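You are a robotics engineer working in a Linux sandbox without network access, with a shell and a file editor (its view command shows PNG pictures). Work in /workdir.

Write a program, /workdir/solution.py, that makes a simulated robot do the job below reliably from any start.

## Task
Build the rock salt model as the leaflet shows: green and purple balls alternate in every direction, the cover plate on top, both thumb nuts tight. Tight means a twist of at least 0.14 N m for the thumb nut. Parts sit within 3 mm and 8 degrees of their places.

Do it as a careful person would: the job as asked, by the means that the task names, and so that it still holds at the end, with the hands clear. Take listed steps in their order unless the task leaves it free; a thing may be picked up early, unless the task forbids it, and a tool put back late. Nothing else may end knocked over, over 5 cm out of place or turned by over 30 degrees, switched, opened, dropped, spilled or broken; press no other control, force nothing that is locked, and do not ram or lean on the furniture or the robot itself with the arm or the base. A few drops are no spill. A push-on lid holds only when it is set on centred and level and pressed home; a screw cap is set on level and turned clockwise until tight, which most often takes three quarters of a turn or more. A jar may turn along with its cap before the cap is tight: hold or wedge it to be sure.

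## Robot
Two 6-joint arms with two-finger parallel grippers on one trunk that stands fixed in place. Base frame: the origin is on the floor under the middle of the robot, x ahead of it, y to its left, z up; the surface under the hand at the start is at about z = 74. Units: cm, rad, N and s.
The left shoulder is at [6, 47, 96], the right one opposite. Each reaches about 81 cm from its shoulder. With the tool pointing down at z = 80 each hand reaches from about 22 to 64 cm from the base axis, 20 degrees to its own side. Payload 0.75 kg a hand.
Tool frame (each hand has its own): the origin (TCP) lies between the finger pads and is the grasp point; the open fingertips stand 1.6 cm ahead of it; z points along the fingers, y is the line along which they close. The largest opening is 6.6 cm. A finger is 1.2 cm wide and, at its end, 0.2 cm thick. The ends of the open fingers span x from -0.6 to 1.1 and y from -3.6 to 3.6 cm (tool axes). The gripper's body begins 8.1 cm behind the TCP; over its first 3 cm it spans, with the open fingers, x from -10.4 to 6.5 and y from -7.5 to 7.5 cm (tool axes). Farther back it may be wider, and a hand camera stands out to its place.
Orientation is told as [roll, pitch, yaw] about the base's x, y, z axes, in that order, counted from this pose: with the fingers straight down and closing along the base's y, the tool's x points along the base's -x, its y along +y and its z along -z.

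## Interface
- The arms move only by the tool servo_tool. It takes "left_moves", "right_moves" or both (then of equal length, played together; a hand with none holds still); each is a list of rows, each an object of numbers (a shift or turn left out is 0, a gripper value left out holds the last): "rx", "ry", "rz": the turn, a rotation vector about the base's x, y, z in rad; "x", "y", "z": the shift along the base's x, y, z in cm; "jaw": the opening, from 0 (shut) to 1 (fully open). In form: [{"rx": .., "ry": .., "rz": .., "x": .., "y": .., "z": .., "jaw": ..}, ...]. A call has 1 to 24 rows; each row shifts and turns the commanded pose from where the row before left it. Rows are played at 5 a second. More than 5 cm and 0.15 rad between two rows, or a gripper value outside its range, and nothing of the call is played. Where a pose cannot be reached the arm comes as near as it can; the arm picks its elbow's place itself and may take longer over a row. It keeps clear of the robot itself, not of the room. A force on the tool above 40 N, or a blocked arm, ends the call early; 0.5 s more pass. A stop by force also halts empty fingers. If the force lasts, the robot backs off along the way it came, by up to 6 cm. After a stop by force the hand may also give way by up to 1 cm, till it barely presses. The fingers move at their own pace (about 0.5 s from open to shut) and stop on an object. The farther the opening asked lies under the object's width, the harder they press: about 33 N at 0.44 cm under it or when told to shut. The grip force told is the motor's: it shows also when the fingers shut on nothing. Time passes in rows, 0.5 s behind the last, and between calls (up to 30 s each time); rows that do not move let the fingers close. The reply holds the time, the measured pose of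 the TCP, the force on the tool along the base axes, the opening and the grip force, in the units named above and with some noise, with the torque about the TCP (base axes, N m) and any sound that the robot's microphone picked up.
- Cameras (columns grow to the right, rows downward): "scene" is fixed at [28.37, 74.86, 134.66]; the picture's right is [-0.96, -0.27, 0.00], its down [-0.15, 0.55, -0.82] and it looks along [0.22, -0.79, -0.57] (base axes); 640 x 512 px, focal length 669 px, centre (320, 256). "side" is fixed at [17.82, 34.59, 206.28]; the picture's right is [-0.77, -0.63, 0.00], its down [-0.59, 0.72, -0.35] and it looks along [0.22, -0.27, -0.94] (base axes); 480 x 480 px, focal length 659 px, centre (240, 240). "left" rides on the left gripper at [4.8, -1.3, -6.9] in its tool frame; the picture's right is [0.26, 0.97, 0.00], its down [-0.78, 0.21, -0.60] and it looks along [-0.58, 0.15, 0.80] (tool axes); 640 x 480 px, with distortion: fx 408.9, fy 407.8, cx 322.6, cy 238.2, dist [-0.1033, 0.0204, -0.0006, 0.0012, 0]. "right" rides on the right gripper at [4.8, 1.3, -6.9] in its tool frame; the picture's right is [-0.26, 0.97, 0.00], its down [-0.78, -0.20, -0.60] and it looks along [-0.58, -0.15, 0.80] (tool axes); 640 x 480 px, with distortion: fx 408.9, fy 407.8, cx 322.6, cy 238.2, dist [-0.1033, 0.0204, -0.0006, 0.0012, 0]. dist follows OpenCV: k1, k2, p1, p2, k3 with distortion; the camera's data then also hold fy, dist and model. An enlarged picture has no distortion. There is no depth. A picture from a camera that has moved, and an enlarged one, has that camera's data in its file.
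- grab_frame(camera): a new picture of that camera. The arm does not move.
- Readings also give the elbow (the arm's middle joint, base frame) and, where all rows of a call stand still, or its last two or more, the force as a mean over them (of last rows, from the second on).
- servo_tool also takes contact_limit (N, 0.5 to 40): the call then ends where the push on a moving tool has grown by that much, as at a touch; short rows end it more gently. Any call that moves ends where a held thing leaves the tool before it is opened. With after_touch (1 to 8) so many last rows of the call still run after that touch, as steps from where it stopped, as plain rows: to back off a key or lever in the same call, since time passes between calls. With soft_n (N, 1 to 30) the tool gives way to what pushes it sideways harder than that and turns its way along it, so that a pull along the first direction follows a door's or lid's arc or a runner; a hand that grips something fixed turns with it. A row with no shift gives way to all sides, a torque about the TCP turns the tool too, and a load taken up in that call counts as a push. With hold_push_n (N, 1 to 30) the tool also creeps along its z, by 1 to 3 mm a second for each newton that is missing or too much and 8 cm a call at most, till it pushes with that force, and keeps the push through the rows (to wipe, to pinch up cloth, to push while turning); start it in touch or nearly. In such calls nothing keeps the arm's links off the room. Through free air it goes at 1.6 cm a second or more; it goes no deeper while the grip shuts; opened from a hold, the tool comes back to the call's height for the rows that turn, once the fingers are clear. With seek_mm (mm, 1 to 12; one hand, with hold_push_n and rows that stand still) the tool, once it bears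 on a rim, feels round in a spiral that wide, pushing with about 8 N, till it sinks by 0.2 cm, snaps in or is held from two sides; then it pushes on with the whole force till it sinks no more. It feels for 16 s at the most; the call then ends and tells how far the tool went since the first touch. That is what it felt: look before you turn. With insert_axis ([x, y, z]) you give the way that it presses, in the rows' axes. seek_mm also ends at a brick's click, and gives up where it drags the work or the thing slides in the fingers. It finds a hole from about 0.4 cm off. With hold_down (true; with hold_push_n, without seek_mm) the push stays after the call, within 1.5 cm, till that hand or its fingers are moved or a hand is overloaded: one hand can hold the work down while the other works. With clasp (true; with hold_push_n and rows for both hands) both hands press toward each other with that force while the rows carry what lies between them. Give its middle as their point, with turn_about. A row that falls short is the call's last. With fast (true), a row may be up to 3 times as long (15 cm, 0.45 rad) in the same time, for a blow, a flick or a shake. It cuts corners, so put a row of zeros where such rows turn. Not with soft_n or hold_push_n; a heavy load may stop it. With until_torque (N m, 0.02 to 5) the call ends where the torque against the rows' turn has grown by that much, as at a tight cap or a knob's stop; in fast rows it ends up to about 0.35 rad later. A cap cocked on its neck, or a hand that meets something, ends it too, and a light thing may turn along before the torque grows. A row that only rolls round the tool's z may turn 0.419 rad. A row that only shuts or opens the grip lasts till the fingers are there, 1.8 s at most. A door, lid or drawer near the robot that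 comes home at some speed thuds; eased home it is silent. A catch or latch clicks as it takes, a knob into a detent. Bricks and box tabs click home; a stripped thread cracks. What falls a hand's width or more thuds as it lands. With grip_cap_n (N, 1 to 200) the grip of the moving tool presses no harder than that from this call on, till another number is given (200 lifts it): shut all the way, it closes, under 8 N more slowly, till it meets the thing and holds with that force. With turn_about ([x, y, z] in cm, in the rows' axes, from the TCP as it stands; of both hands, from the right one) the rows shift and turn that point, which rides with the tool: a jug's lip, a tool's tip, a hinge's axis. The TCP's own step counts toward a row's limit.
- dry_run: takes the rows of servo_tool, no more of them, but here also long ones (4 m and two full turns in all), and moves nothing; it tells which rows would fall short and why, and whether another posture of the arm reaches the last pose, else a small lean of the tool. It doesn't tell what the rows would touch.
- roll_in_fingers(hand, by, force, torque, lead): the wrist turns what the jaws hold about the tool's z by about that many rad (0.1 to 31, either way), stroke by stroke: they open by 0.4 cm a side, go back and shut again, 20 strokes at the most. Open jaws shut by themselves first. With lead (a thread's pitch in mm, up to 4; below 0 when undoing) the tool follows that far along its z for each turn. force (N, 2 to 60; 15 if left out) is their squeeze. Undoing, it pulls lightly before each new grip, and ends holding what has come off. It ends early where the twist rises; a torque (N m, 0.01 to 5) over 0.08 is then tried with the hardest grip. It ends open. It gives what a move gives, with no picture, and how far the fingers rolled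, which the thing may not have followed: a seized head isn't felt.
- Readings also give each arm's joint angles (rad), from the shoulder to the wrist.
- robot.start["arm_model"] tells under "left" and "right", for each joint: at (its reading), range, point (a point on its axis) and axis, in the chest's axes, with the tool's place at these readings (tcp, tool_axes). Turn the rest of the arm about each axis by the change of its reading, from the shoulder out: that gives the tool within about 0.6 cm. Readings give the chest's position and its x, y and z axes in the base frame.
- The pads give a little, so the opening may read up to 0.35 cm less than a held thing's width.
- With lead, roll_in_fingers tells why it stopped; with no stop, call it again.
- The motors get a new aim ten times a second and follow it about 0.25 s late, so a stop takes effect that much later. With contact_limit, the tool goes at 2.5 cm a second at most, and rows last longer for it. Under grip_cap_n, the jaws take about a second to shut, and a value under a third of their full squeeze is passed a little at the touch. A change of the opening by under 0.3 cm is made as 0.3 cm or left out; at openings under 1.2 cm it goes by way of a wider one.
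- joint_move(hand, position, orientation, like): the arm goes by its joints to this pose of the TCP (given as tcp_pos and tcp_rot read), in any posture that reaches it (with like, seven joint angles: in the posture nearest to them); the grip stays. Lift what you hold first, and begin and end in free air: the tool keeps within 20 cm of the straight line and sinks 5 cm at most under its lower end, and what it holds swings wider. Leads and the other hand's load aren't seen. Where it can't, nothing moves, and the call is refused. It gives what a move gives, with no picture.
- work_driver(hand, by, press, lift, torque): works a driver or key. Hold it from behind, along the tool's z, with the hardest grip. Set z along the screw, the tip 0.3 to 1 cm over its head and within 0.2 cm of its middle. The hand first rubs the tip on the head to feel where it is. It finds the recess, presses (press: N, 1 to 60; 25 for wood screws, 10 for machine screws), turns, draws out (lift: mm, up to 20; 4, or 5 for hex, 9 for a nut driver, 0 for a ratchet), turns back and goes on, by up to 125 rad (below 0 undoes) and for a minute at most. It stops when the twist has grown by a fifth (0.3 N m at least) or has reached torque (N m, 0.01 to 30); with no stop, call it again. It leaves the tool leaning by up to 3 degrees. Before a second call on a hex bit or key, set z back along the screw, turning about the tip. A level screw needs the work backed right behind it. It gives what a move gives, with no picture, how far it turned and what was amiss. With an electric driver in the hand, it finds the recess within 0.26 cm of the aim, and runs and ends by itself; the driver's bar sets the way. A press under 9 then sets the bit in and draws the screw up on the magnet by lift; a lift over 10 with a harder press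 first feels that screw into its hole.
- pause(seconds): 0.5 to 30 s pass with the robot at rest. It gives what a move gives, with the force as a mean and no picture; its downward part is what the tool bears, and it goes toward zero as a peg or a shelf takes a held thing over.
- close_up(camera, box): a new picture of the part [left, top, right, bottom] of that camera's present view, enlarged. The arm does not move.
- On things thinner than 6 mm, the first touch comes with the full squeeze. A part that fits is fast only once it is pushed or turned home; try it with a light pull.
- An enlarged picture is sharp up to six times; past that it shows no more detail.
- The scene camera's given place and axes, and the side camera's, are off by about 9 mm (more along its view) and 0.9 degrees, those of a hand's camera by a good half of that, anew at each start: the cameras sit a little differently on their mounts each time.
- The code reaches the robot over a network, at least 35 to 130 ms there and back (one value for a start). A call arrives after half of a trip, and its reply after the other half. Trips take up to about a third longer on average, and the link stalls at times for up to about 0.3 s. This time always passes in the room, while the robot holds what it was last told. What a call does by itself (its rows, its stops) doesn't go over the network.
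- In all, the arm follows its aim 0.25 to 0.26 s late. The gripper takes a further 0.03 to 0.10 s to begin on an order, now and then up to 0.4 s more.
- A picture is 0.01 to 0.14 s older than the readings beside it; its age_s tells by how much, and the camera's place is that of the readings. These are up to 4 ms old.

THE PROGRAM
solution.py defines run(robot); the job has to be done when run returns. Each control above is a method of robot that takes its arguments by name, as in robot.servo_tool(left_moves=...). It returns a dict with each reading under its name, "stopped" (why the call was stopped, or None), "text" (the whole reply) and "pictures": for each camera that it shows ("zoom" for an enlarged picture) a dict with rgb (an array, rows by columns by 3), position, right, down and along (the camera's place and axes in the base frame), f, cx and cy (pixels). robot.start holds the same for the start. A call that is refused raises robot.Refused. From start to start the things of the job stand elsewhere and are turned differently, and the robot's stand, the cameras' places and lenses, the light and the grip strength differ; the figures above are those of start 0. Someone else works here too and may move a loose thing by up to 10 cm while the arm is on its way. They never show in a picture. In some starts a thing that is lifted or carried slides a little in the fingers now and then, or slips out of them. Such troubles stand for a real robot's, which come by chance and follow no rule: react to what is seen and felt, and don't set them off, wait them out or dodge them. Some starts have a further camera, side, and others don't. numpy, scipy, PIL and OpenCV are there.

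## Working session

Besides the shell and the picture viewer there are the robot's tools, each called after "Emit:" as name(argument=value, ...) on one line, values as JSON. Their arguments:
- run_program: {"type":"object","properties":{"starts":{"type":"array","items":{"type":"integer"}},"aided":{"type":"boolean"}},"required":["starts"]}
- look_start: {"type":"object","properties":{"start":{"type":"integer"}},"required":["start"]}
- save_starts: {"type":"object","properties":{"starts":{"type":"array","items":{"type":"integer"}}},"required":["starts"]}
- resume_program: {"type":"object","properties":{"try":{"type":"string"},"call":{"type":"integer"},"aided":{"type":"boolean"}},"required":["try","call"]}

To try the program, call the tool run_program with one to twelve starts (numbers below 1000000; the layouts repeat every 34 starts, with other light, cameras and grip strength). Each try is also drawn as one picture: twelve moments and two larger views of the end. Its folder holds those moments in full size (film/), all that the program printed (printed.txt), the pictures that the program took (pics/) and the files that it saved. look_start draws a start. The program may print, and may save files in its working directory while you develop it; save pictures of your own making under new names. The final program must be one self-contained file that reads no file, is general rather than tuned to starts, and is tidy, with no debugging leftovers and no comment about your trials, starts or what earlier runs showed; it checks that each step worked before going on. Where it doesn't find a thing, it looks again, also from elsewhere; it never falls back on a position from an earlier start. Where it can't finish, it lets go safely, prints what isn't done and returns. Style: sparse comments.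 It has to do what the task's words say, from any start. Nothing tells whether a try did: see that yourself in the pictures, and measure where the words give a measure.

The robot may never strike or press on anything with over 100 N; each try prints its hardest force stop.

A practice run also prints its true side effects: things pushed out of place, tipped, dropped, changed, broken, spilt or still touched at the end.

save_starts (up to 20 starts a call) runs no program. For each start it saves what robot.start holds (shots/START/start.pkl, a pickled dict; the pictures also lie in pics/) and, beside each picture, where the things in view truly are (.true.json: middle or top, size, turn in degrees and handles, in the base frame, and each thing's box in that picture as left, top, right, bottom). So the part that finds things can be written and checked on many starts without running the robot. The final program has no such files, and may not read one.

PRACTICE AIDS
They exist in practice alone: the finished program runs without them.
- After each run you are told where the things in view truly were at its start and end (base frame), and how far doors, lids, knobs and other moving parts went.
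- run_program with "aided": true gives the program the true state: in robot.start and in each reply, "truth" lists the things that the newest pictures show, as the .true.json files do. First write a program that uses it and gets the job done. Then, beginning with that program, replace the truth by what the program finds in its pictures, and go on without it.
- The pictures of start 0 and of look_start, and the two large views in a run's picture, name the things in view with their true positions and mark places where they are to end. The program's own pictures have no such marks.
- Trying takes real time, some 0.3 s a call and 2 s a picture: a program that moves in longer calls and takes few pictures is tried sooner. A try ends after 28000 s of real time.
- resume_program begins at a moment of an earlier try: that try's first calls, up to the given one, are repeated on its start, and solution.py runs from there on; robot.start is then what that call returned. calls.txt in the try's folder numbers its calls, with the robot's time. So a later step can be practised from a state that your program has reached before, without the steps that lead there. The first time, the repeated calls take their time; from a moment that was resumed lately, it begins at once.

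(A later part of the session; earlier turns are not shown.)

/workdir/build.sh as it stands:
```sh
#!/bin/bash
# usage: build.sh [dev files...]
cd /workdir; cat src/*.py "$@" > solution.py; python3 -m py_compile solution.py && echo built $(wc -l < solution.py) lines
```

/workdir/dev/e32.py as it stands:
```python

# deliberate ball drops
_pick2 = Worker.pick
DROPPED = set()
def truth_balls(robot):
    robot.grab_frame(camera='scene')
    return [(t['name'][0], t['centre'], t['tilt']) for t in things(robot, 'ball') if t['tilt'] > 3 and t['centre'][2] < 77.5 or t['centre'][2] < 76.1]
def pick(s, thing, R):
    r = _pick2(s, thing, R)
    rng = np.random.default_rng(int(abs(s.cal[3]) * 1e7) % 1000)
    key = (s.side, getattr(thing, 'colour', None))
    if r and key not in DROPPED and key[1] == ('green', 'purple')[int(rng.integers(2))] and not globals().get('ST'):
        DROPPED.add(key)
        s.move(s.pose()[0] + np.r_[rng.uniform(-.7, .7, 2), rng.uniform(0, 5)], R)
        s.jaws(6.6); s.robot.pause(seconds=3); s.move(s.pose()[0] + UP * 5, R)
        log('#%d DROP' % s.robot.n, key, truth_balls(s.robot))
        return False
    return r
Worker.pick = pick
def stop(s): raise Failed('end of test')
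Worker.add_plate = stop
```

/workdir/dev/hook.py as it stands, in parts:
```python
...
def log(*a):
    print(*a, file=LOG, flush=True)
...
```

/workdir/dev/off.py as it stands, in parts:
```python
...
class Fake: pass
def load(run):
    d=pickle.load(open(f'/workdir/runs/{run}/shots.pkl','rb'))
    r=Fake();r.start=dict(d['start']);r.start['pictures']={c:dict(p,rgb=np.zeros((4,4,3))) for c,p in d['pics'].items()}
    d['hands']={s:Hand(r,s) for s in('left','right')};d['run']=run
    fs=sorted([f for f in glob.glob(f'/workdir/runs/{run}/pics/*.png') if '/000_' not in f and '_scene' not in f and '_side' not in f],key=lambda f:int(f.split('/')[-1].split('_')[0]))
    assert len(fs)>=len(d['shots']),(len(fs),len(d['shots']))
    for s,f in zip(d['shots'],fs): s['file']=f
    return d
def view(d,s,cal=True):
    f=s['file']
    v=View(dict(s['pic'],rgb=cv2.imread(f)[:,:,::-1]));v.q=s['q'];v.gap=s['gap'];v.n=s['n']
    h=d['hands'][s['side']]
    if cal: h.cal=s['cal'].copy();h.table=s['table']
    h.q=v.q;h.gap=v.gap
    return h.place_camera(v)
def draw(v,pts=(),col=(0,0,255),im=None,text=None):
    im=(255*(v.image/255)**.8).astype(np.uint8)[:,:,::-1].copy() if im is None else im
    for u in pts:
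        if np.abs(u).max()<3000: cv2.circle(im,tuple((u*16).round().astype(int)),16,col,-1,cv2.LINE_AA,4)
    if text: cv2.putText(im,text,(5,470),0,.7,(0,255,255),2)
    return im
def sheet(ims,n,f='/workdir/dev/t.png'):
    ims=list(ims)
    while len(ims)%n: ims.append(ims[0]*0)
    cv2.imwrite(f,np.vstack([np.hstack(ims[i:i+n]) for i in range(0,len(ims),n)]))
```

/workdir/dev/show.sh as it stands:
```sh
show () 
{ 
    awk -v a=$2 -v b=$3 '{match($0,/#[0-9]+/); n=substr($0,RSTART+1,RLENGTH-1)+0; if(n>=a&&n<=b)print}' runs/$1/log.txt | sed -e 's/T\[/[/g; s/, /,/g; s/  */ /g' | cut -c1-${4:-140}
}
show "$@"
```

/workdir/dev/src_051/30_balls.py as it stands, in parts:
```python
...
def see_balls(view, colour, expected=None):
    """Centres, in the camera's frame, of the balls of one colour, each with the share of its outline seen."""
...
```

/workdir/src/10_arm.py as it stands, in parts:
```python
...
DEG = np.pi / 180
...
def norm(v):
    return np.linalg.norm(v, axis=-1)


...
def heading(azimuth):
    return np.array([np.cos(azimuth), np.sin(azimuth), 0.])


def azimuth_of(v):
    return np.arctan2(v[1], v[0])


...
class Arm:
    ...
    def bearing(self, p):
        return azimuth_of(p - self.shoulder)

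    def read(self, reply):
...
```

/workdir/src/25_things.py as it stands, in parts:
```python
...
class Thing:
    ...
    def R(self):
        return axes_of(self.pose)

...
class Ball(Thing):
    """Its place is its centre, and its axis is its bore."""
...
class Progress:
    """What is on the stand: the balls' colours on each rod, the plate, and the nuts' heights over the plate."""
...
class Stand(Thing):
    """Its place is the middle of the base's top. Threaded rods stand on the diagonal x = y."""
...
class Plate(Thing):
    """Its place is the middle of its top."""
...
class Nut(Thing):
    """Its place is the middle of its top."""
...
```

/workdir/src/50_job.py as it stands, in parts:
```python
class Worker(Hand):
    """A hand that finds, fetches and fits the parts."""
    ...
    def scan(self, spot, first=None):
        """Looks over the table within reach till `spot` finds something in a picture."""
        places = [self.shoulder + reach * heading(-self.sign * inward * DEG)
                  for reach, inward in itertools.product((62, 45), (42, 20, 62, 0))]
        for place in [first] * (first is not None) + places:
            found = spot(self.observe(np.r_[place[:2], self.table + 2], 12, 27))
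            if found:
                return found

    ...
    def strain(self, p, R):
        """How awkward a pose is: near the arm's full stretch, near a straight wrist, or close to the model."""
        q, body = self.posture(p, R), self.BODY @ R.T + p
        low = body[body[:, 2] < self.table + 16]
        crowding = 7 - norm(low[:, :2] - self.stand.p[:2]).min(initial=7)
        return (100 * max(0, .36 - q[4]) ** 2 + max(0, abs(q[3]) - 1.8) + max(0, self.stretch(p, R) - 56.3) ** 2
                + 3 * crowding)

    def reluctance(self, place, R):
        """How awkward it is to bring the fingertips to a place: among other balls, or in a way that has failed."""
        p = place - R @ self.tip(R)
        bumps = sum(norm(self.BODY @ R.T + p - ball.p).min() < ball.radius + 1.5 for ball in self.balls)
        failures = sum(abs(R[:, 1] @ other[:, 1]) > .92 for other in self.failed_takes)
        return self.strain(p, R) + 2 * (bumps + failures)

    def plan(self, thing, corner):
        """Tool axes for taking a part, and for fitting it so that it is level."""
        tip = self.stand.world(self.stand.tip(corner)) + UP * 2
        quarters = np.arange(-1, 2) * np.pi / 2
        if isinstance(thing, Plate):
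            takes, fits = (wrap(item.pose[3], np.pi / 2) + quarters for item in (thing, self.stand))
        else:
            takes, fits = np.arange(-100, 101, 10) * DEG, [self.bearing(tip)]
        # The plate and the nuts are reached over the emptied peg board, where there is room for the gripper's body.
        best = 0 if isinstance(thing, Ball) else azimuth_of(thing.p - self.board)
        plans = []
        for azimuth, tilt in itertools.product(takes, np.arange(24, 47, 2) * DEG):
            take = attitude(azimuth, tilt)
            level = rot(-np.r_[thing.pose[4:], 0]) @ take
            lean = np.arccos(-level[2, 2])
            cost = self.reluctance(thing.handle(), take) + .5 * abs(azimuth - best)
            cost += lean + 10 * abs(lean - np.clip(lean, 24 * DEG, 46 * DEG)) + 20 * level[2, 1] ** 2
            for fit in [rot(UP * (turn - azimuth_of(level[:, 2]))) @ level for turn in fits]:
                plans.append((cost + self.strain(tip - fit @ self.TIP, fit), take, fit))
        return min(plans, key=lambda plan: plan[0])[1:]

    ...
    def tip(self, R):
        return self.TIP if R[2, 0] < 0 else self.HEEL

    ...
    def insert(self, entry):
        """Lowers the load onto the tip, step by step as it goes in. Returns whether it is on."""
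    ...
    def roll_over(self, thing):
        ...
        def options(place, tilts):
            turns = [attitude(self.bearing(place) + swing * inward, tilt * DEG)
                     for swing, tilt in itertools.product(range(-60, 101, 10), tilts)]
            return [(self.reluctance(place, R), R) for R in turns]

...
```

Emit:
run_program(starts=[412,413,414,415,416,417], aided=true)

```text
start 412: the program ran to its end; ended at 1009 s after 700 calls; force stops 0; side effects: none; picture: runs/052_start412/film.png
truly, at the start (base frame, cm): sodium ball middle [52.2, -24.1, 76.3], turned -129.0 degrees; sodium ball middle [43.6, -24.9, 76.3], turned -129.0 degrees; chloride ball middle [48.4, -28.8, 77.2], turned -129.0 degrees; chloride ball middle [55.9, -19.4, 77.2], turned -129.0 degrees; sodium ball middle [51.1, -15.5, 76.3], turned -129.0 degrees; sodium ball middle [52.8, 18.2, 76.3], turned -79.0 degrees; chloride ball middle [47.3, -20.2, 77.2], turned -129.0 degrees; chloride ball middle [51.6, 24.1, 77.2], turned -79.0 degrees; sodium ball middle [46.7, 17.0, 76.3], turned -79.0 degrees; sodium ball middle [45.5, 22.8, 76.3], turned -79.0 degrees; chloride ball middle [50.4, 29.9, 77.2], turned -79.0 degrees; chloride ball middle [44.4, 28.7, 77.2], turned -79.0 degrees; cover plate middle [66.0, -18.6, 76.0], turned -90.0 degrees; thumb nut middle [66.0, -12.2, 75.5], turned 90.0 degrees; thumb nut middle [66.0, -25.0, 75.5], turned 90.0 degrees; peg board middle [49.7, -22.2, 75.1], turned -129.0 degrees
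truly, at the end (base frame, cm): sodium ball middle [49.8, -0.7, 80.9], turned -81.0 degrees; sodium ball middle [53.2, -0.6, 77.8], turned -84.0 degrees; chloride ball middle [49.8, -0.6, 83.9], turned 26.0 degrees; chloride ball middle [49.8, -0.6, 77.8], turned -82.0 degrees; sodium ball middle [53.2, -0.7, 83.9], turned -40.0 degrees; sodium ball middle [49.8, 2.7, 83.9], turned -127.0 degrees; chloride ball middle [53.2, -0.7, 80.8], turned -85.0 degrees; chloride ball middle [49.8, 2.7, 80.8], turned -124.0 degrees; sodium ball middle [53.2, 2.7, 80.9], turned -122.0 degrees; sodium ball middle [49.8, 2.7, 77.8], turned -127.0 degrees; chloride ball middle [53.1, 2.7, 77.8], turned -130.0 degrees; chloride ball middle [53.2, 2.7, 83.9], turned 156.0 degrees; cover plate middle [66.0, -18.6, 76.0], turned -90.0 degrees; thumb nut middle [66.0, -12.2, 75.5], turned 90.0 degrees; thumb nut middle [66.0, -25.0, 75.5], turned 90.0 degrees; peg board middle [48.2, 24.0, 75.1], turned -79.0 degrees
Not done: 1 cover plate not on top, 2 thumb nuts not tight. Reason: end of test.

start 413: the program ran to its end; ended at 746 s after 514 calls; force stops 0; side effects: none; picture: runs/052_start413/film.png
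truly, at the start (base frame, cm): sodium ball middle [50.2, -21.1, 76.3], turned -87.0 degrees; sodium ball middle [44.3, -27.5, 76.3], turned -87.0 degrees; chloride ball middle [50.5, -27.1, 77.2], turned -87.0 degrees; chloride ball middle [49.9, -15.2, 77.2], turned -87.0 degrees; sodium ball middle [43.7, -15.5, 76.3], turned -87.0 degrees; sodium ball middle [56.2, 20.2, 76.3], turned -80.0 degrees; chloride ball middle [44.0, -21.5, 77.2], turned -87.0 degrees; chloride ball middle [55.2, 26.1, 77.2], turned -80.0 degrees; sodium ball middle [50.1, 19.1, 76.3], turned -80.0 degrees; sodium ball middle [49.1, 25.0, 76.3], turned -80.0 degrees; chloride ball middle [54.1, 32.0, 77.2], turned -80.0 degrees; chloride ball middle [48.0, 30.9, 77.2], turned -80.0 degrees; cover plate middle [62.9, -20.5, 76.0], turned -67.0 degrees; thumb nut middle [60.4, -14.6, 75.5], turned 113.0 degrees; thumb nut middle [65.5, -26.3, 75.5], turned 113.0 degrees; wash bottle middle [47.5, -40.0, 78.2], turned -99.0 degrees
truly, at the end (base frame, cm): sodium ball middle [53.1, -0.6, 83.9], turned -44.0 degrees; sodium ball middle [53.1, -0.7, 77.8], turned -9.0 degrees; chloride ball middle [53.1, -0.7, 80.8], turned -35.0 degrees; chloride ball middle [49.8, -0.7, 83.9], turned -43.0 degrees; sodium ball middle [49.8, -0.7, 80.9], turned -44.0 degrees; sodium ball middle [49.8, 2.6, 77.8], turned -120.0 degrees; chloride ball middle [49.8, -0.7, 77.8], turned -43.0 degrees; chloride ball middle [53.1, 2.7, 83.9], turned -124.0 degrees; sodium ball middle [53.2, 2.7, 80.9], turned -122.0 degrees; sodium ball middle [49.8, 2.7, 83.9], turned 153.0 degrees; chloride ball middle [53.2, 2.6, 77.8], turned -133.0 degrees; chloride ball middle [49.8, 2.7, 80.8], turned -137.0 degrees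; cover plate middle [62.9, -20.5, 76.0], turned -67.0 degrees; thumb nut middle [60.4, -14.6, 75.5], turned 113.0 degrees; thumb nut middle [65.5, -26.3, 75.5], turned 113.0 degrees; peg board middle [51.8, 25.8, 75.1], turned -81.0 degrees
Not done: 1 cover plate not on top, 2 thumb nuts not tight. Reason: end of test.

start 414: the program ran to its end; ended at 819 s after 569 calls; force stops 0; side effects: none; picture: runs/052_start414/film.png
truly, at the start (base frame, cm): sodium ball middle [54.3, -18.0, 76.3], turned -100.0 degrees; sodium ball middle [47.1, -22.8, 76.3], turned -100.0 degrees; chloride ball middle [53.2, -23.9, 77.2], turned -100.0 degrees; chloride ball middle [55.4, -12.1, 77.2], turned -100.0 degrees; sodium ball middle [49.3, -11.0, 76.3], turned -100.0 degrees; sodium ball middle [57.0, 17.2, 76.3], turned -111.0 degrees; chloride ball middle [48.2, -16.9, 77.2], turned -100.0 degrees; chloride ball middle [59.2, 22.7, 77.2], turned -111.0 degrees; sodium ball middle [51.3, 19.4, 76.3], turned -111.0 degrees; sodium ball middle [53.5, 25.0, 76.3], turned -111.0 degrees; chloride ball middle [61.4, 28.3, 77.2], turned -111.0 degrees; chloride ball middle [55.7, 30.6, 77.2], turned -111.0 degrees; cover plate middle [68.7, -18.0, 76.0], turned -94.0 degrees; thumb nut middle [69.2, -11.6, 75.5], turned 86.0 degrees; thumb nut middle [68.2, -24.4, 75.5], turned 86.0 degrees; lattice stand middle [51.5, 1.0, 80.9], turned -90.0 degrees
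truly, at the end (base frame, cm): sodium ball middle [53.2, -0.7, 77.8], turned -37.0 degrees; sodium ball middle [49.8, -0.6, 80.9], turned 122.0 degrees; chloride ball middle [49.8, -0.7, 83.9], turned -68.0 degrees; chloride ball middle [53.1, -0.6, 80.8], turned -61.0 degrees; sodium ball middle [53.2, -0.6, 83.9], turned -63.0 degrees; sodium ball middle [49.8, 2.7, 83.9], turned -156.0 degrees; chloride ball middle [49.8, -0.7, 77.8], turned -58.0 degrees; chloride ball middle [49.9, 2.7, 80.8], turned -156.0 degrees; sodium ball middle [53.1, 2.7, 80.9], turned -156.0 degrees; sodium ball middle [49.8, 2.7, 77.8], turned -155.0 degrees; chloride ball middle [53.2, 2.7, 83.9], turned -155.0 degrees; chloride ball middle [53.2, 2.7, 77.8], turned -152.0 degrees; cover plate middle [68.7, -18.0, 76.0], turned -94.0 degrees; thumb nut middle [69.2, -11.6, 75.5], turned 86.0 degrees; thumb nut middle [68.2, -24.4, 75.5], turned 86.0 degrees; peg board middle [49.4, -22.3, 75.1], turned -106.0 degrees
Not done: 1 cover plate not on top, 2 thumb nuts not tight. Reason: end of test.

start 415: the program ran to its end; ended at 980 s after 652 calls; force stops 0; side effects: gas bottle blue tipped; gas bottle blue was pushed out of place; picture: runs/052_start415/film.png
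truly, at the start (base frame, cm): sodium ball middle [50.5, -18.2, 76.3], turned -76.0 degrees; sodium ball middle [45.9, -25.5, 76.3], turned -76.0 degrees; chloride ball middle [51.9, -24.0, 77.2], turned -76.0 degrees; chloride ball middle [49.0, -12.4, 77.2], turned -76.0 degrees; sodium ball middle [43.0, -13.9, 76.3], turned -76.0 degrees; sodium ball middle [55.6, 18.2, 76.3], turned -55.0 degrees; chloride ball middle [44.4, -19.7, 77.2], turned -76.0 degrees; chloride ball middle [52.2, 23.1, 77.2], turned -55.0 degrees; sodium ball middle [50.6, 14.6, 76.3], turned -55.0 degrees; sodium ball middle [47.1, 19.5, 76.3], turned -55.0 degrees; chloride ball middle [48.7, 28.0, 77.2], turned -55.0 degrees; chloride ball middle [43.6, 24.4, 77.2], turned -55.0 degrees; cover plate middle [65.7, -14.2, 76.0], turned -84.0 degrees; thumb nut middle [65.0, -7.9, 75.5], turned 96.0 degrees; thumb nut middle [66.4, -20.6, 75.5], turned 96.0 degrees; peg board middle [47.5, -19.0, 75.1], turned -76.0 degrees
truly, at the end (base frame, cm): sodium ball middle [53.1, -0.7, 83.9], turned -28.0 degrees; sodium ball middle [49.8, -0.7, 80.9], turned -86.0 degrees; chloride ball middle [53.2, -0.7, 80.8], turned -28.0 degrees; chloride ball middle [53.2, 2.7, 77.8], turned -68.0 degrees; sodium ball middle [53.2, -0.6, 77.8], turned -20.0 degrees; sodium ball middle [49.9, 2.6, 83.9], turned -112.0 degrees; chloride ball middle [49.8, -0.7, 77.8], turned -25.0 degrees; chloride ball middle [49.8, -0.7, 83.9], turned -109.0 degrees; sodium ball middle [53.1, 2.6, 80.9], turned -104.0 degrees; sodium ball middle [49.8, 2.7, 77.8], turned 45.0 degrees; chloride ball middle [53.1, 2.7, 83.9], turned -115.0 degrees; chloride ball middle [49.9, 2.6, 80.8], turned -93.0 degrees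; cover plate middle [65.7, -14.2, 76.0], turned -84.0 degrees; thumb nut middle [65.0, -7.9, 75.5], turned 96.0 degrees; thumb nut middle [66.4, -20.6, 75.5], turned 96.0 degrees; peg board middle [49.7, 23.6, 75.1], turned -60.0 degrees
Not done: 1 cover plate not on top, 2 thumb nuts not tight. Reason: end of test.

start 416: the program ran to its end; ended at 754 s after 522 calls; force stops 0; side effects: none; picture: runs/052_start416/film.png
truly, at the start (base frame, cm): sodium ball middle [47.2, -21.2, 76.3], turned -63.0 degrees; sodium ball middle [44.4, -29.3, 76.3], turned -63.0 degrees; chloride ball middle [50.0, -26.5, 77.2], turned -63.0 degrees; chloride ball middle [44.5, -15.8, 77.2], turned -63.0 degrees; sodium ball middle [39.0, -18.6, 76.3], turned -63.0 degrees; sodium ball middle [48.7, 15.3, 76.3], turned -126.0 degrees; chloride ball middle [41.7, -24.0, 77.2], turned -63.0 degrees; chloride ball middle [52.3, 20.1, 77.2], turned -126.0 degrees; sodium ball middle [43.7, 18.9, 76.3], turned -126.0 degrees; sodium ball middle [47.2, 23.7, 76.3], turned -126.0 degrees; chloride ball middle [55.8, 25.0, 77.2], turned -126.0 degrees; chloride ball middle [50.7, 28.6, 77.2], turned -126.0 degrees; cover plate middle [59.8, -26.0, 76.0], turned -96.0 degrees; thumb nut middle [60.6, -19.6, 75.5], turned 84.0 degrees; thumb nut middle [59.1, -32.3, 75.5], turned 84.0 degrees; lattice stand middle [51.5, 1.0, 80.9], turned -90.0 degrees
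truly, at the end (base frame, cm): sodium ball middle [53.1, -0.7, 83.9], turned -22.0 degrees; sodium ball middle [53.2, -0.6, 77.8], turned -23.0 degrees; chloride ball middle [50.0, -26.6, 77.2], turned -62.0 degrees; chloride ball middle [53.2, -0.7, 80.8], turned -21.0 degrees; sodium ball middle [49.8, -0.7, 80.9], turned -10.0 degrees; sodium ball middle [53.2, 2.6, 80.9], turned -169.0 degrees; chloride ball middle [49.8, -0.6, 77.8], turned 25.0 degrees; chloride ball middle [49.8, 2.7, 80.8], turned -167.0 degrees; sodium ball middle [49.8, 2.7, 83.9], turned -148.0 degrees; sodium ball middle [49.8, 2.7, 77.8], turned -170.0 degrees; chloride ball middle [53.1, 2.7, 83.9], turned -169.0 degrees; chloride ball middle [53.2, 2.7, 77.8], turned -179.0 degrees; cover plate middle [59.8, -26.0, 76.0], turned -96.0 degrees; thumb nut middle [60.6, -19.6, 75.5], turned 84.0 degrees; thumb nut middle [59.1, -32.3, 75.5], turned 84.0 degrees; peg board middle [49.5, 22.2, 75.1], turned -127.0 degrees
Not done: 1 balls not on their rods, 1 cover plate not on top, 2 thumb nuts not tight. Reason: no green ball can be found within reach and set on its rod.

start 417: the program ran to its end; ended at 738 s after 511 calls; force stops 0; side effects: none; picture: runs/052_start417/film.png
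truly, at the start (base frame, cm): sodium ball middle [44.1, -17.3, 76.3], turned -75.0 degrees; sodium ball middle [39.7, -24.7, 76.3], turned -75.0 degrees; chloride ball middle [45.7, -23.1, 77.2], turned -75.0 degrees; chloride ball middle [42.5, -11.5, 77.2], turned -75.0 degrees; sodium ball middle [36.5, -13.2, 76.3], turned -75.0 degrees; sodium ball middle [62.3, 15.7, 76.3], turned -119.0 degrees; chloride ball middle [38.1, -19.0, 77.2], turned -75.0 degrees; chloride ball middle [65.2, 21.0, 77.2], turned -119.0 degrees; sodium ball middle [56.9, 18.7, 76.3], turned -119.0 degrees; sodium ball middle [59.8, 24.0, 76.3], turned -119.0 degrees; chloride ball middle [68.2, 26.2, 77.2], turned -119.0 degrees; chloride ball middle [62.7, 29.2, 77.2], turned -119.0 degrees; cover plate middle [61.3, -18.1, 76.0], turned -96.0 degrees; thumb nut middle [62.0, -11.7, 75.5], turned 84.0 degrees; thumb nut middle [60.6, -24.4, 75.5], turned 84.0 degrees; peg board middle [41.1, -18.1, 75.1], turned -75.0 degrees
truly, at the end (base frame, cm): sodium ball middle [53.2, -0.7, 83.9], turned -36.0 degrees; sodium ball middle [53.2, -0.7, 77.8], turned -109.0 degrees; chloride ball middle [53.2, -0.7, 80.8], turned -32.0 degrees; chloride ball middle [49.8, -0.7, 83.9], turned -28.0 degrees; sodium ball middle [49.8, -0.6, 80.9], turned -30.0 degrees; sodium ball middle [53.1, 2.7, 80.9], turned -163.0 degrees; chloride ball middle [49.8, -0.6, 77.8], turned -28.0 degrees; chloride ball middle [49.9, 2.7, 80.8], turned -134.0 degrees; sodium ball middle [49.8, 2.6, 83.9], turned -170.0 degrees; sodium ball middle [49.9, 2.7, 77.8], turned 167.0 degrees; chloride ball middle [53.2, 2.7, 83.9], turned -162.0 degrees; chloride ball middle [53.2, 2.7, 77.8], turned -163.0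 degrees; cover plate middle [61.3, -18.1, 76.0], turned -96.0 degrees; thumb nut middle [62.0, -11.7, 75.5], turned 84.0 degrees; thumb nut middle [60.6, -24.4, 75.5], turned 84.0 degrees; peg board middle [40.8, -18.7, 75.1], turned -75.0 degrees
Not done: 1 cover plate not on top, 2 thumb nuts not tight. Reason: end of test.
```

```bash
cd /workdir; f() { grep -E "DROP|spot_bore|roll_over|pick False|thread False|STOP|TEXT|confirm False|set_down|CHECK.*$2" runs/052_start$1/log.txt | sed -e 's/T\[/[/g; s/, /,/g; s/  */ /g; s/array//g' | cut -c1-115; }; echo 415; f 415 XX | head -60
```

```text
415
#69 DROP ('left','purple') [('s',[43.2,21.2,76.3],180)]
 #76 l spot_bore True [42.88 21.14 76.21] lean 0 to 0 [43.2,21.2,76.3] y154 t180
 #97 l pick False (0,23) gap 3.86
 #102 l spot_bore True [43.41 22.36 76.21] lean 24 to -95 [43.8,22.5,76.4] y153 t149
#102 l roll_over ball
#110 l set_down (([29.81, 8.82,76.11]),'(-148,45)')
 #123 l spot_bore True [30.07 9.18 75.01] lean 9 to 137 [30.4,9.2,75.1] y91 t180
#170 DROP ('right','purple') [('s',[47.9,-29.3,75.2],35)]
 #177 r spot_bore True [ 46.93 -28.1 75.2 ] lean 32 to -54 [47.9,-29.3,75.2] y-89 t35
#177 r roll_over ball
 #185 r pick False (124,34) gap 3.86
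 #191 r spot_bore True [ 47.03 -28.06 75.2 ] lean 34 to -47 [48.0,-29.3,75.2] y-91 t36
#191 r roll_over ball
 #199 r pick False (-25,25) gap 3.86
 #204 r spot_bore True [ 47.08 -28.04 75.2 ] lean 32 to -54 [48.0,-29.3,75.2] y-91 t36
#204 r roll_over ball
 #223 r pick False (94,34) gap 3.86
 #228 r spot_bore True [ 47.1 -28.07 75.2 ] lean 31 to -50 [48.0,-29.3,75.2] y-91 t36
#228 r roll_over ball
 #250 r pick False (64,34) gap 3.86
 #255 r spot_bore True [ 41.99 -11.41 76.4 ] lean 0 to 0 [43.3,-12.6,76.3] y-74 t0
 #291 l spot_bore True [ 48.78 -11.19 77.11] lean 0 to 0 [49.2,-11.0,77.2] y-74 t0
 #331 r spot_bore True [ 43.51 -17.23 77.3 ] lean 0 to 0 [44.7,-18.4,77.2] y-73 t0
 #361 l spot_bore True [49.8 16.38 76.21] lean 0 to 0 [50.2,16.5,76.3] y-61 t0
 #389 r spot_bore True [ 47.11 -28.08 75.2 ] lean 29 to -53 [48.0,-29.3,75.2] y-91 t36
#389 r roll_over ball
#399 r set_down (([27.8 ,-7.31,76.55]),'(41,4)')
 #411 r spot_bore True [26.99 -7.91 75.2 ] lean 0 to 0 [28.4,-8.8,75.1] y-164 t0
 #425 r pick False (0,27) gap 3.89
 #430 r spot_bore True [26.97 -7.91 75.2 ] lean 0 to 0 [28.4,-8.8,75.1] y-164 t0
 #459 l spot_bore True [43.92 27.07 77.11] lean 0 to 0 [44.3,27.1,77.2] y-47 t0
 #488 r spot_bore True [ 51.09 -21.08 77.3 ] lean 0 to 0 [52.3,-22.4,77.2] y-73 t0
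 #523 l spot_bore True [55.22 19.49 76.21] lean 0 to 0 [55.5,19.6,76.3] y-61 t0
 #553 r spot_bore True [ 49.23 -15.52 76.4 ] lean 0 to 0 [50.5,-16.8,76.3] y-74 t0
 #582 l spot_bore True [49.33 29.99 77.11] lean 0 to 0 [49.7,30.1,77.2] y-61 t0
 #628 l spot_bore True [52.22 24.81 77.11] lean 0 to 0 [52.6,24.9,77.2] y-61 t0
```

```bash
cd /workdir; grep DROP runs/052_start416/log.txt | cut -c1-200; dev/show.sh 052_start416 420 522 120 | grep -v "sight_" | head -40
```

```text
#69 DROP ('left', 'purple') [('s', [50.2, 24.1, 76.4], 65)]
#164 DROP ('right', 'green') [('c', [43.4, -19.8, 77.2], 97), ('s', [50.1, 24.2, 76.4], 65)]
 #420 r locate True [ 47.76 -20.88 76.2 ] [47.4,-21.3,76.3] y-68 t0
 #422 r pick True (0,34) gap 2.25
 #434 r thread True
 #436 r confirm True
#437 CHECK l add_ball ('green',(1,1))
#437 l scan 
 #457 l locate True [55.48 25.76 77.16] [55.6,25.1,77.2] y-126 t0
 #458 l spot_bore True [55.48 25.76 77.16] lean 0 to 0 [55.6,25.1,77.2] y-126 t0
 #458 l plan green (1,1) [55.48 25.76 77.16] (0,29) (-42,30)
 #460 l locate True [55.46 25.74 77.16] [55.6,25.1,77.2] y-126 t0
 #466 l locate True [55.5 25.71 77.16] [55.6,25.1,77.2] y-126 t0
 #468 l pick True (0,29) gap 3.89
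 #479 l thread True
 #481 l confirm True
#482 CHECK r add_ball ('green',(-1,-1))
#482 r scan 
#501 CHECK l add_ball ('green',(-1,-1))
#501 l scan 
```

View /workdir/runs/052_start415/film.png

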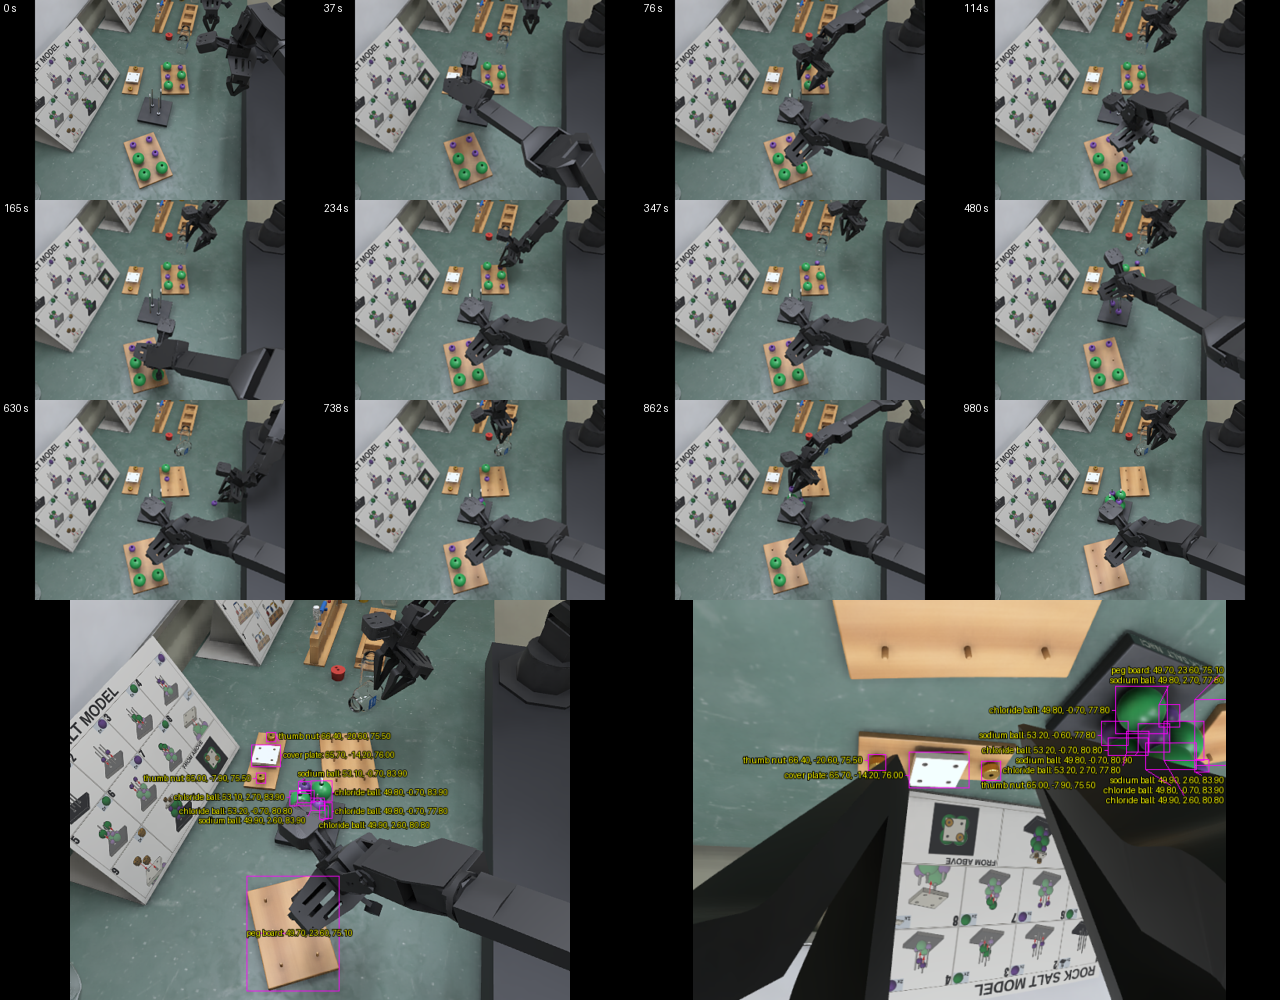

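```bash
cd /workdir; cat > dev/q11.py <<'E'
exec(open('/workdir/dev/off.py').read())
ims=[]
d=load('052_start416')
for s in d['shots']:
    if 482<s['n']<501:
        v=view(d,s); h=d['hands']['right']; ims.append(cv2.resize(draw(v,text=str(s['n'])),None,fx=.5,fy=.5))
        print(s['n'],[(v.p+v.R@c,round(q,2)) for c,q in see_balls(v,'green') if norm(c)<45],h.table)
sheet(ims,3)
E
python3 dev/q11.py
```

```text
484 [(array([ 50.94, -26.22,  76.5 ]), np.float64(0.49))] 73.91746921996673
486 [(array([53.67, -0.1 , 80.59]), np.float64(0.6))] 73.91746921996673
488 [] 73.91746921996673
490 [(array([50.01, -0.18, 77.95]), np.float64(0.62))] 73.91746921996673
492 [] 73.91746921996673
494 [(array([54.02,  0.22, 80.19]), np.float64(0.61)), (array([ 50.1 , -26.12,  77.51]), np.float64(0.42))] 73.91746921996673
496 [(array([ 52.19, -25.67,  74.82]), np.float64(0.36))] 73.91746921996673
498 [] 73.91746921996673
500 [(array([ 51.01, -25.74,  76.23]), np.float64(0.36))] 73.91746921996673
```

View /workdir/dev/t.png

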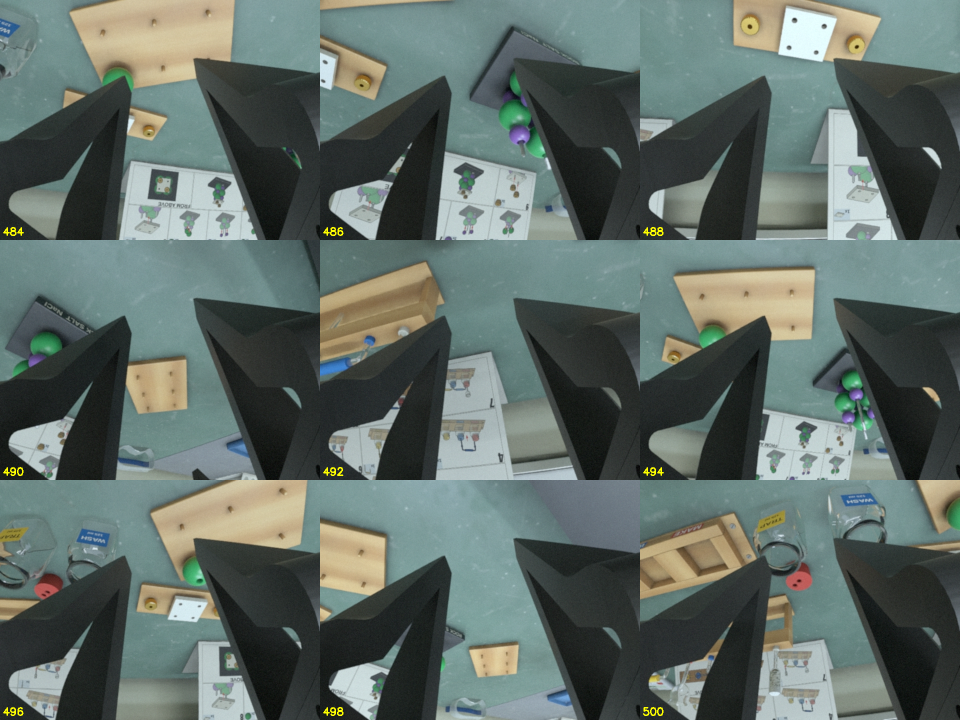

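```bash
cd /workdir; python3 - <<'E'
def rep(a,b):
    global s
    assert s.count(a)==1,(s.count(a),a)
    s=s.replace(a,b)
s=open('src/50_job.py').read()
rep('''                  for reach, inward in itertools.product((62, 45), (42, 20, 62, 0))]
        for place in [first] * (first is not None) + places:
''','''                  for reach, inward in itertools.product((62, 53, 70, 44), (42, 20, 0, 62))]
        if first is not None:
            places.insert(0, first + 4 * heading(self.bearing(first)))
        for place in places:
''')
rep('''        """How awkward it is to bring the fingertips to a place: among other balls, or in a way that has failed."""
        p = place - R @ self.tip(R)
        bumps = sum(norm(self.BODY @ R.T + p - ball.p).min() < ball.radius + 1.5 for ball in self.balls)
        failures = sum(abs(R[:, 1] @ other[:, 1]) > .92 for other in self.failed_takes)
        return self.strain(p, R) + 2 * (bumps + failures)
''','''        """How awkward it is to bring the fingertips to a place.

        The gripper's body keeps off other balls and off the things beside the work. A way that has failed is shunned.
        """
        p = place - R @ self.tip(R)
        body = self.BODY @ R.T + p
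        bumps = sum(norm(body - ball.p).min() < ball.radius + 1.5 for ball in self.balls)
        beside = (body[:, 1] * self.sign).max() - max(place[1] * self.sign + 8, self.board[1] * self.sign + 10)
        failures = sum(abs(R[:, 1] @ other[:, 1]) > .92 for other in self.failed_takes)
        return self.strain(p, R) + 2 * (bumps + failures) + 3 * max(beside, 0)
''')
rep("range(-60, 101, 10)","range(-100, 101, 10)")
open('src/50_job.py','w').write(s)
E
cat > dev/q14.py <<'E'
# plans of the normal flow, now against run 051
exec(open('/workdir/dev/off.py').read())
import re
num=lambda t:np.array([float(x) for x in re.findall(r'-?\d+\.?\d*(?:e-?\d+)?',t)])
for run in sys.argv[1:]:
    d=pickle.load(open(f'runs/{run}/shots.pkl','rb'))
    r=Fake();r.start=dict(d['start']);r.start['pictures']={c:dict(p,rgb=np.zeros((4,4,3))) for c,p in d['pics'].items()}
    st=None;out=[]
    for l in open(f'runs/{run}/log.txt'):
        m=re.match(r'#(\d+) CHECK',l)
        if m: st=pickle.loads(d['states'][int(m[1])])
        m=re.match(r'\s*#(\d+) (.) plan (\w+) (\(.*?\)) (\[.*?\]) (\(.*?\)) (\(.*?\))',l)
        if not m: continue
        side='left' if m[2]=='l' else 'right'; w=Worker(r,side,Progress()); h=dict(st['hands'][side])
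        pose=h.pop('stand'); balls=h.pop('balls'); w.__dict__.update(h); w.stand=Stand(pose[:3],pose[3],w.progress); p=num(m[5])
        w.balls=[Ball(c,q) for c,q in balls if norm(q-p)>1]
        t=Nut(p) if m[3]=='nut' else Plate(p,num(m[6])[0]*DEG) if m[3]=='plate' else Ball(m[3],p)
        a,b=w.plan(t,tuple(num(m[4]).astype(int)))
        new=(round(azimuth_of(a[:,2])/DEG),round(np.arccos(-a[2,2])/DEG)); old=num(m[6])
        if np.abs(old-new).max()>2.5: out.append((m[2],m[3],p[:2].round().tolist(),old.tolist(),new))
    print(run,out)
E
(OMP_NUM_THREADS=1 python3 dev/q14.py 051_start40{0,1,2,3,4,5} > dev/b1.txt & OMP_NUM_THREADS=1 python3 dev/q14.py 051_start4{06,08,09,10,11} > dev/b2.txt; wait); cat dev/b1.txt dev/b2.txt
```

```text
051_start400 []
051_start401 []
051_start402 []
051_start403 []
051_start404 []
051_start405 []
051_start406 []
051_start408 []
051_start409 []
051_start410 [('r', 'purple', [49.0, -28.0], [-29.0, 34.0], (0, 36))]
051_start411 []
```

```bash
cd /workdir; grep -v "stop" dev/e32.py > dev/e33.py; ./build.sh dev/hook.py dev/full.py dev/e33.py dev/e31.py
```

```text
built 1775 lines
```

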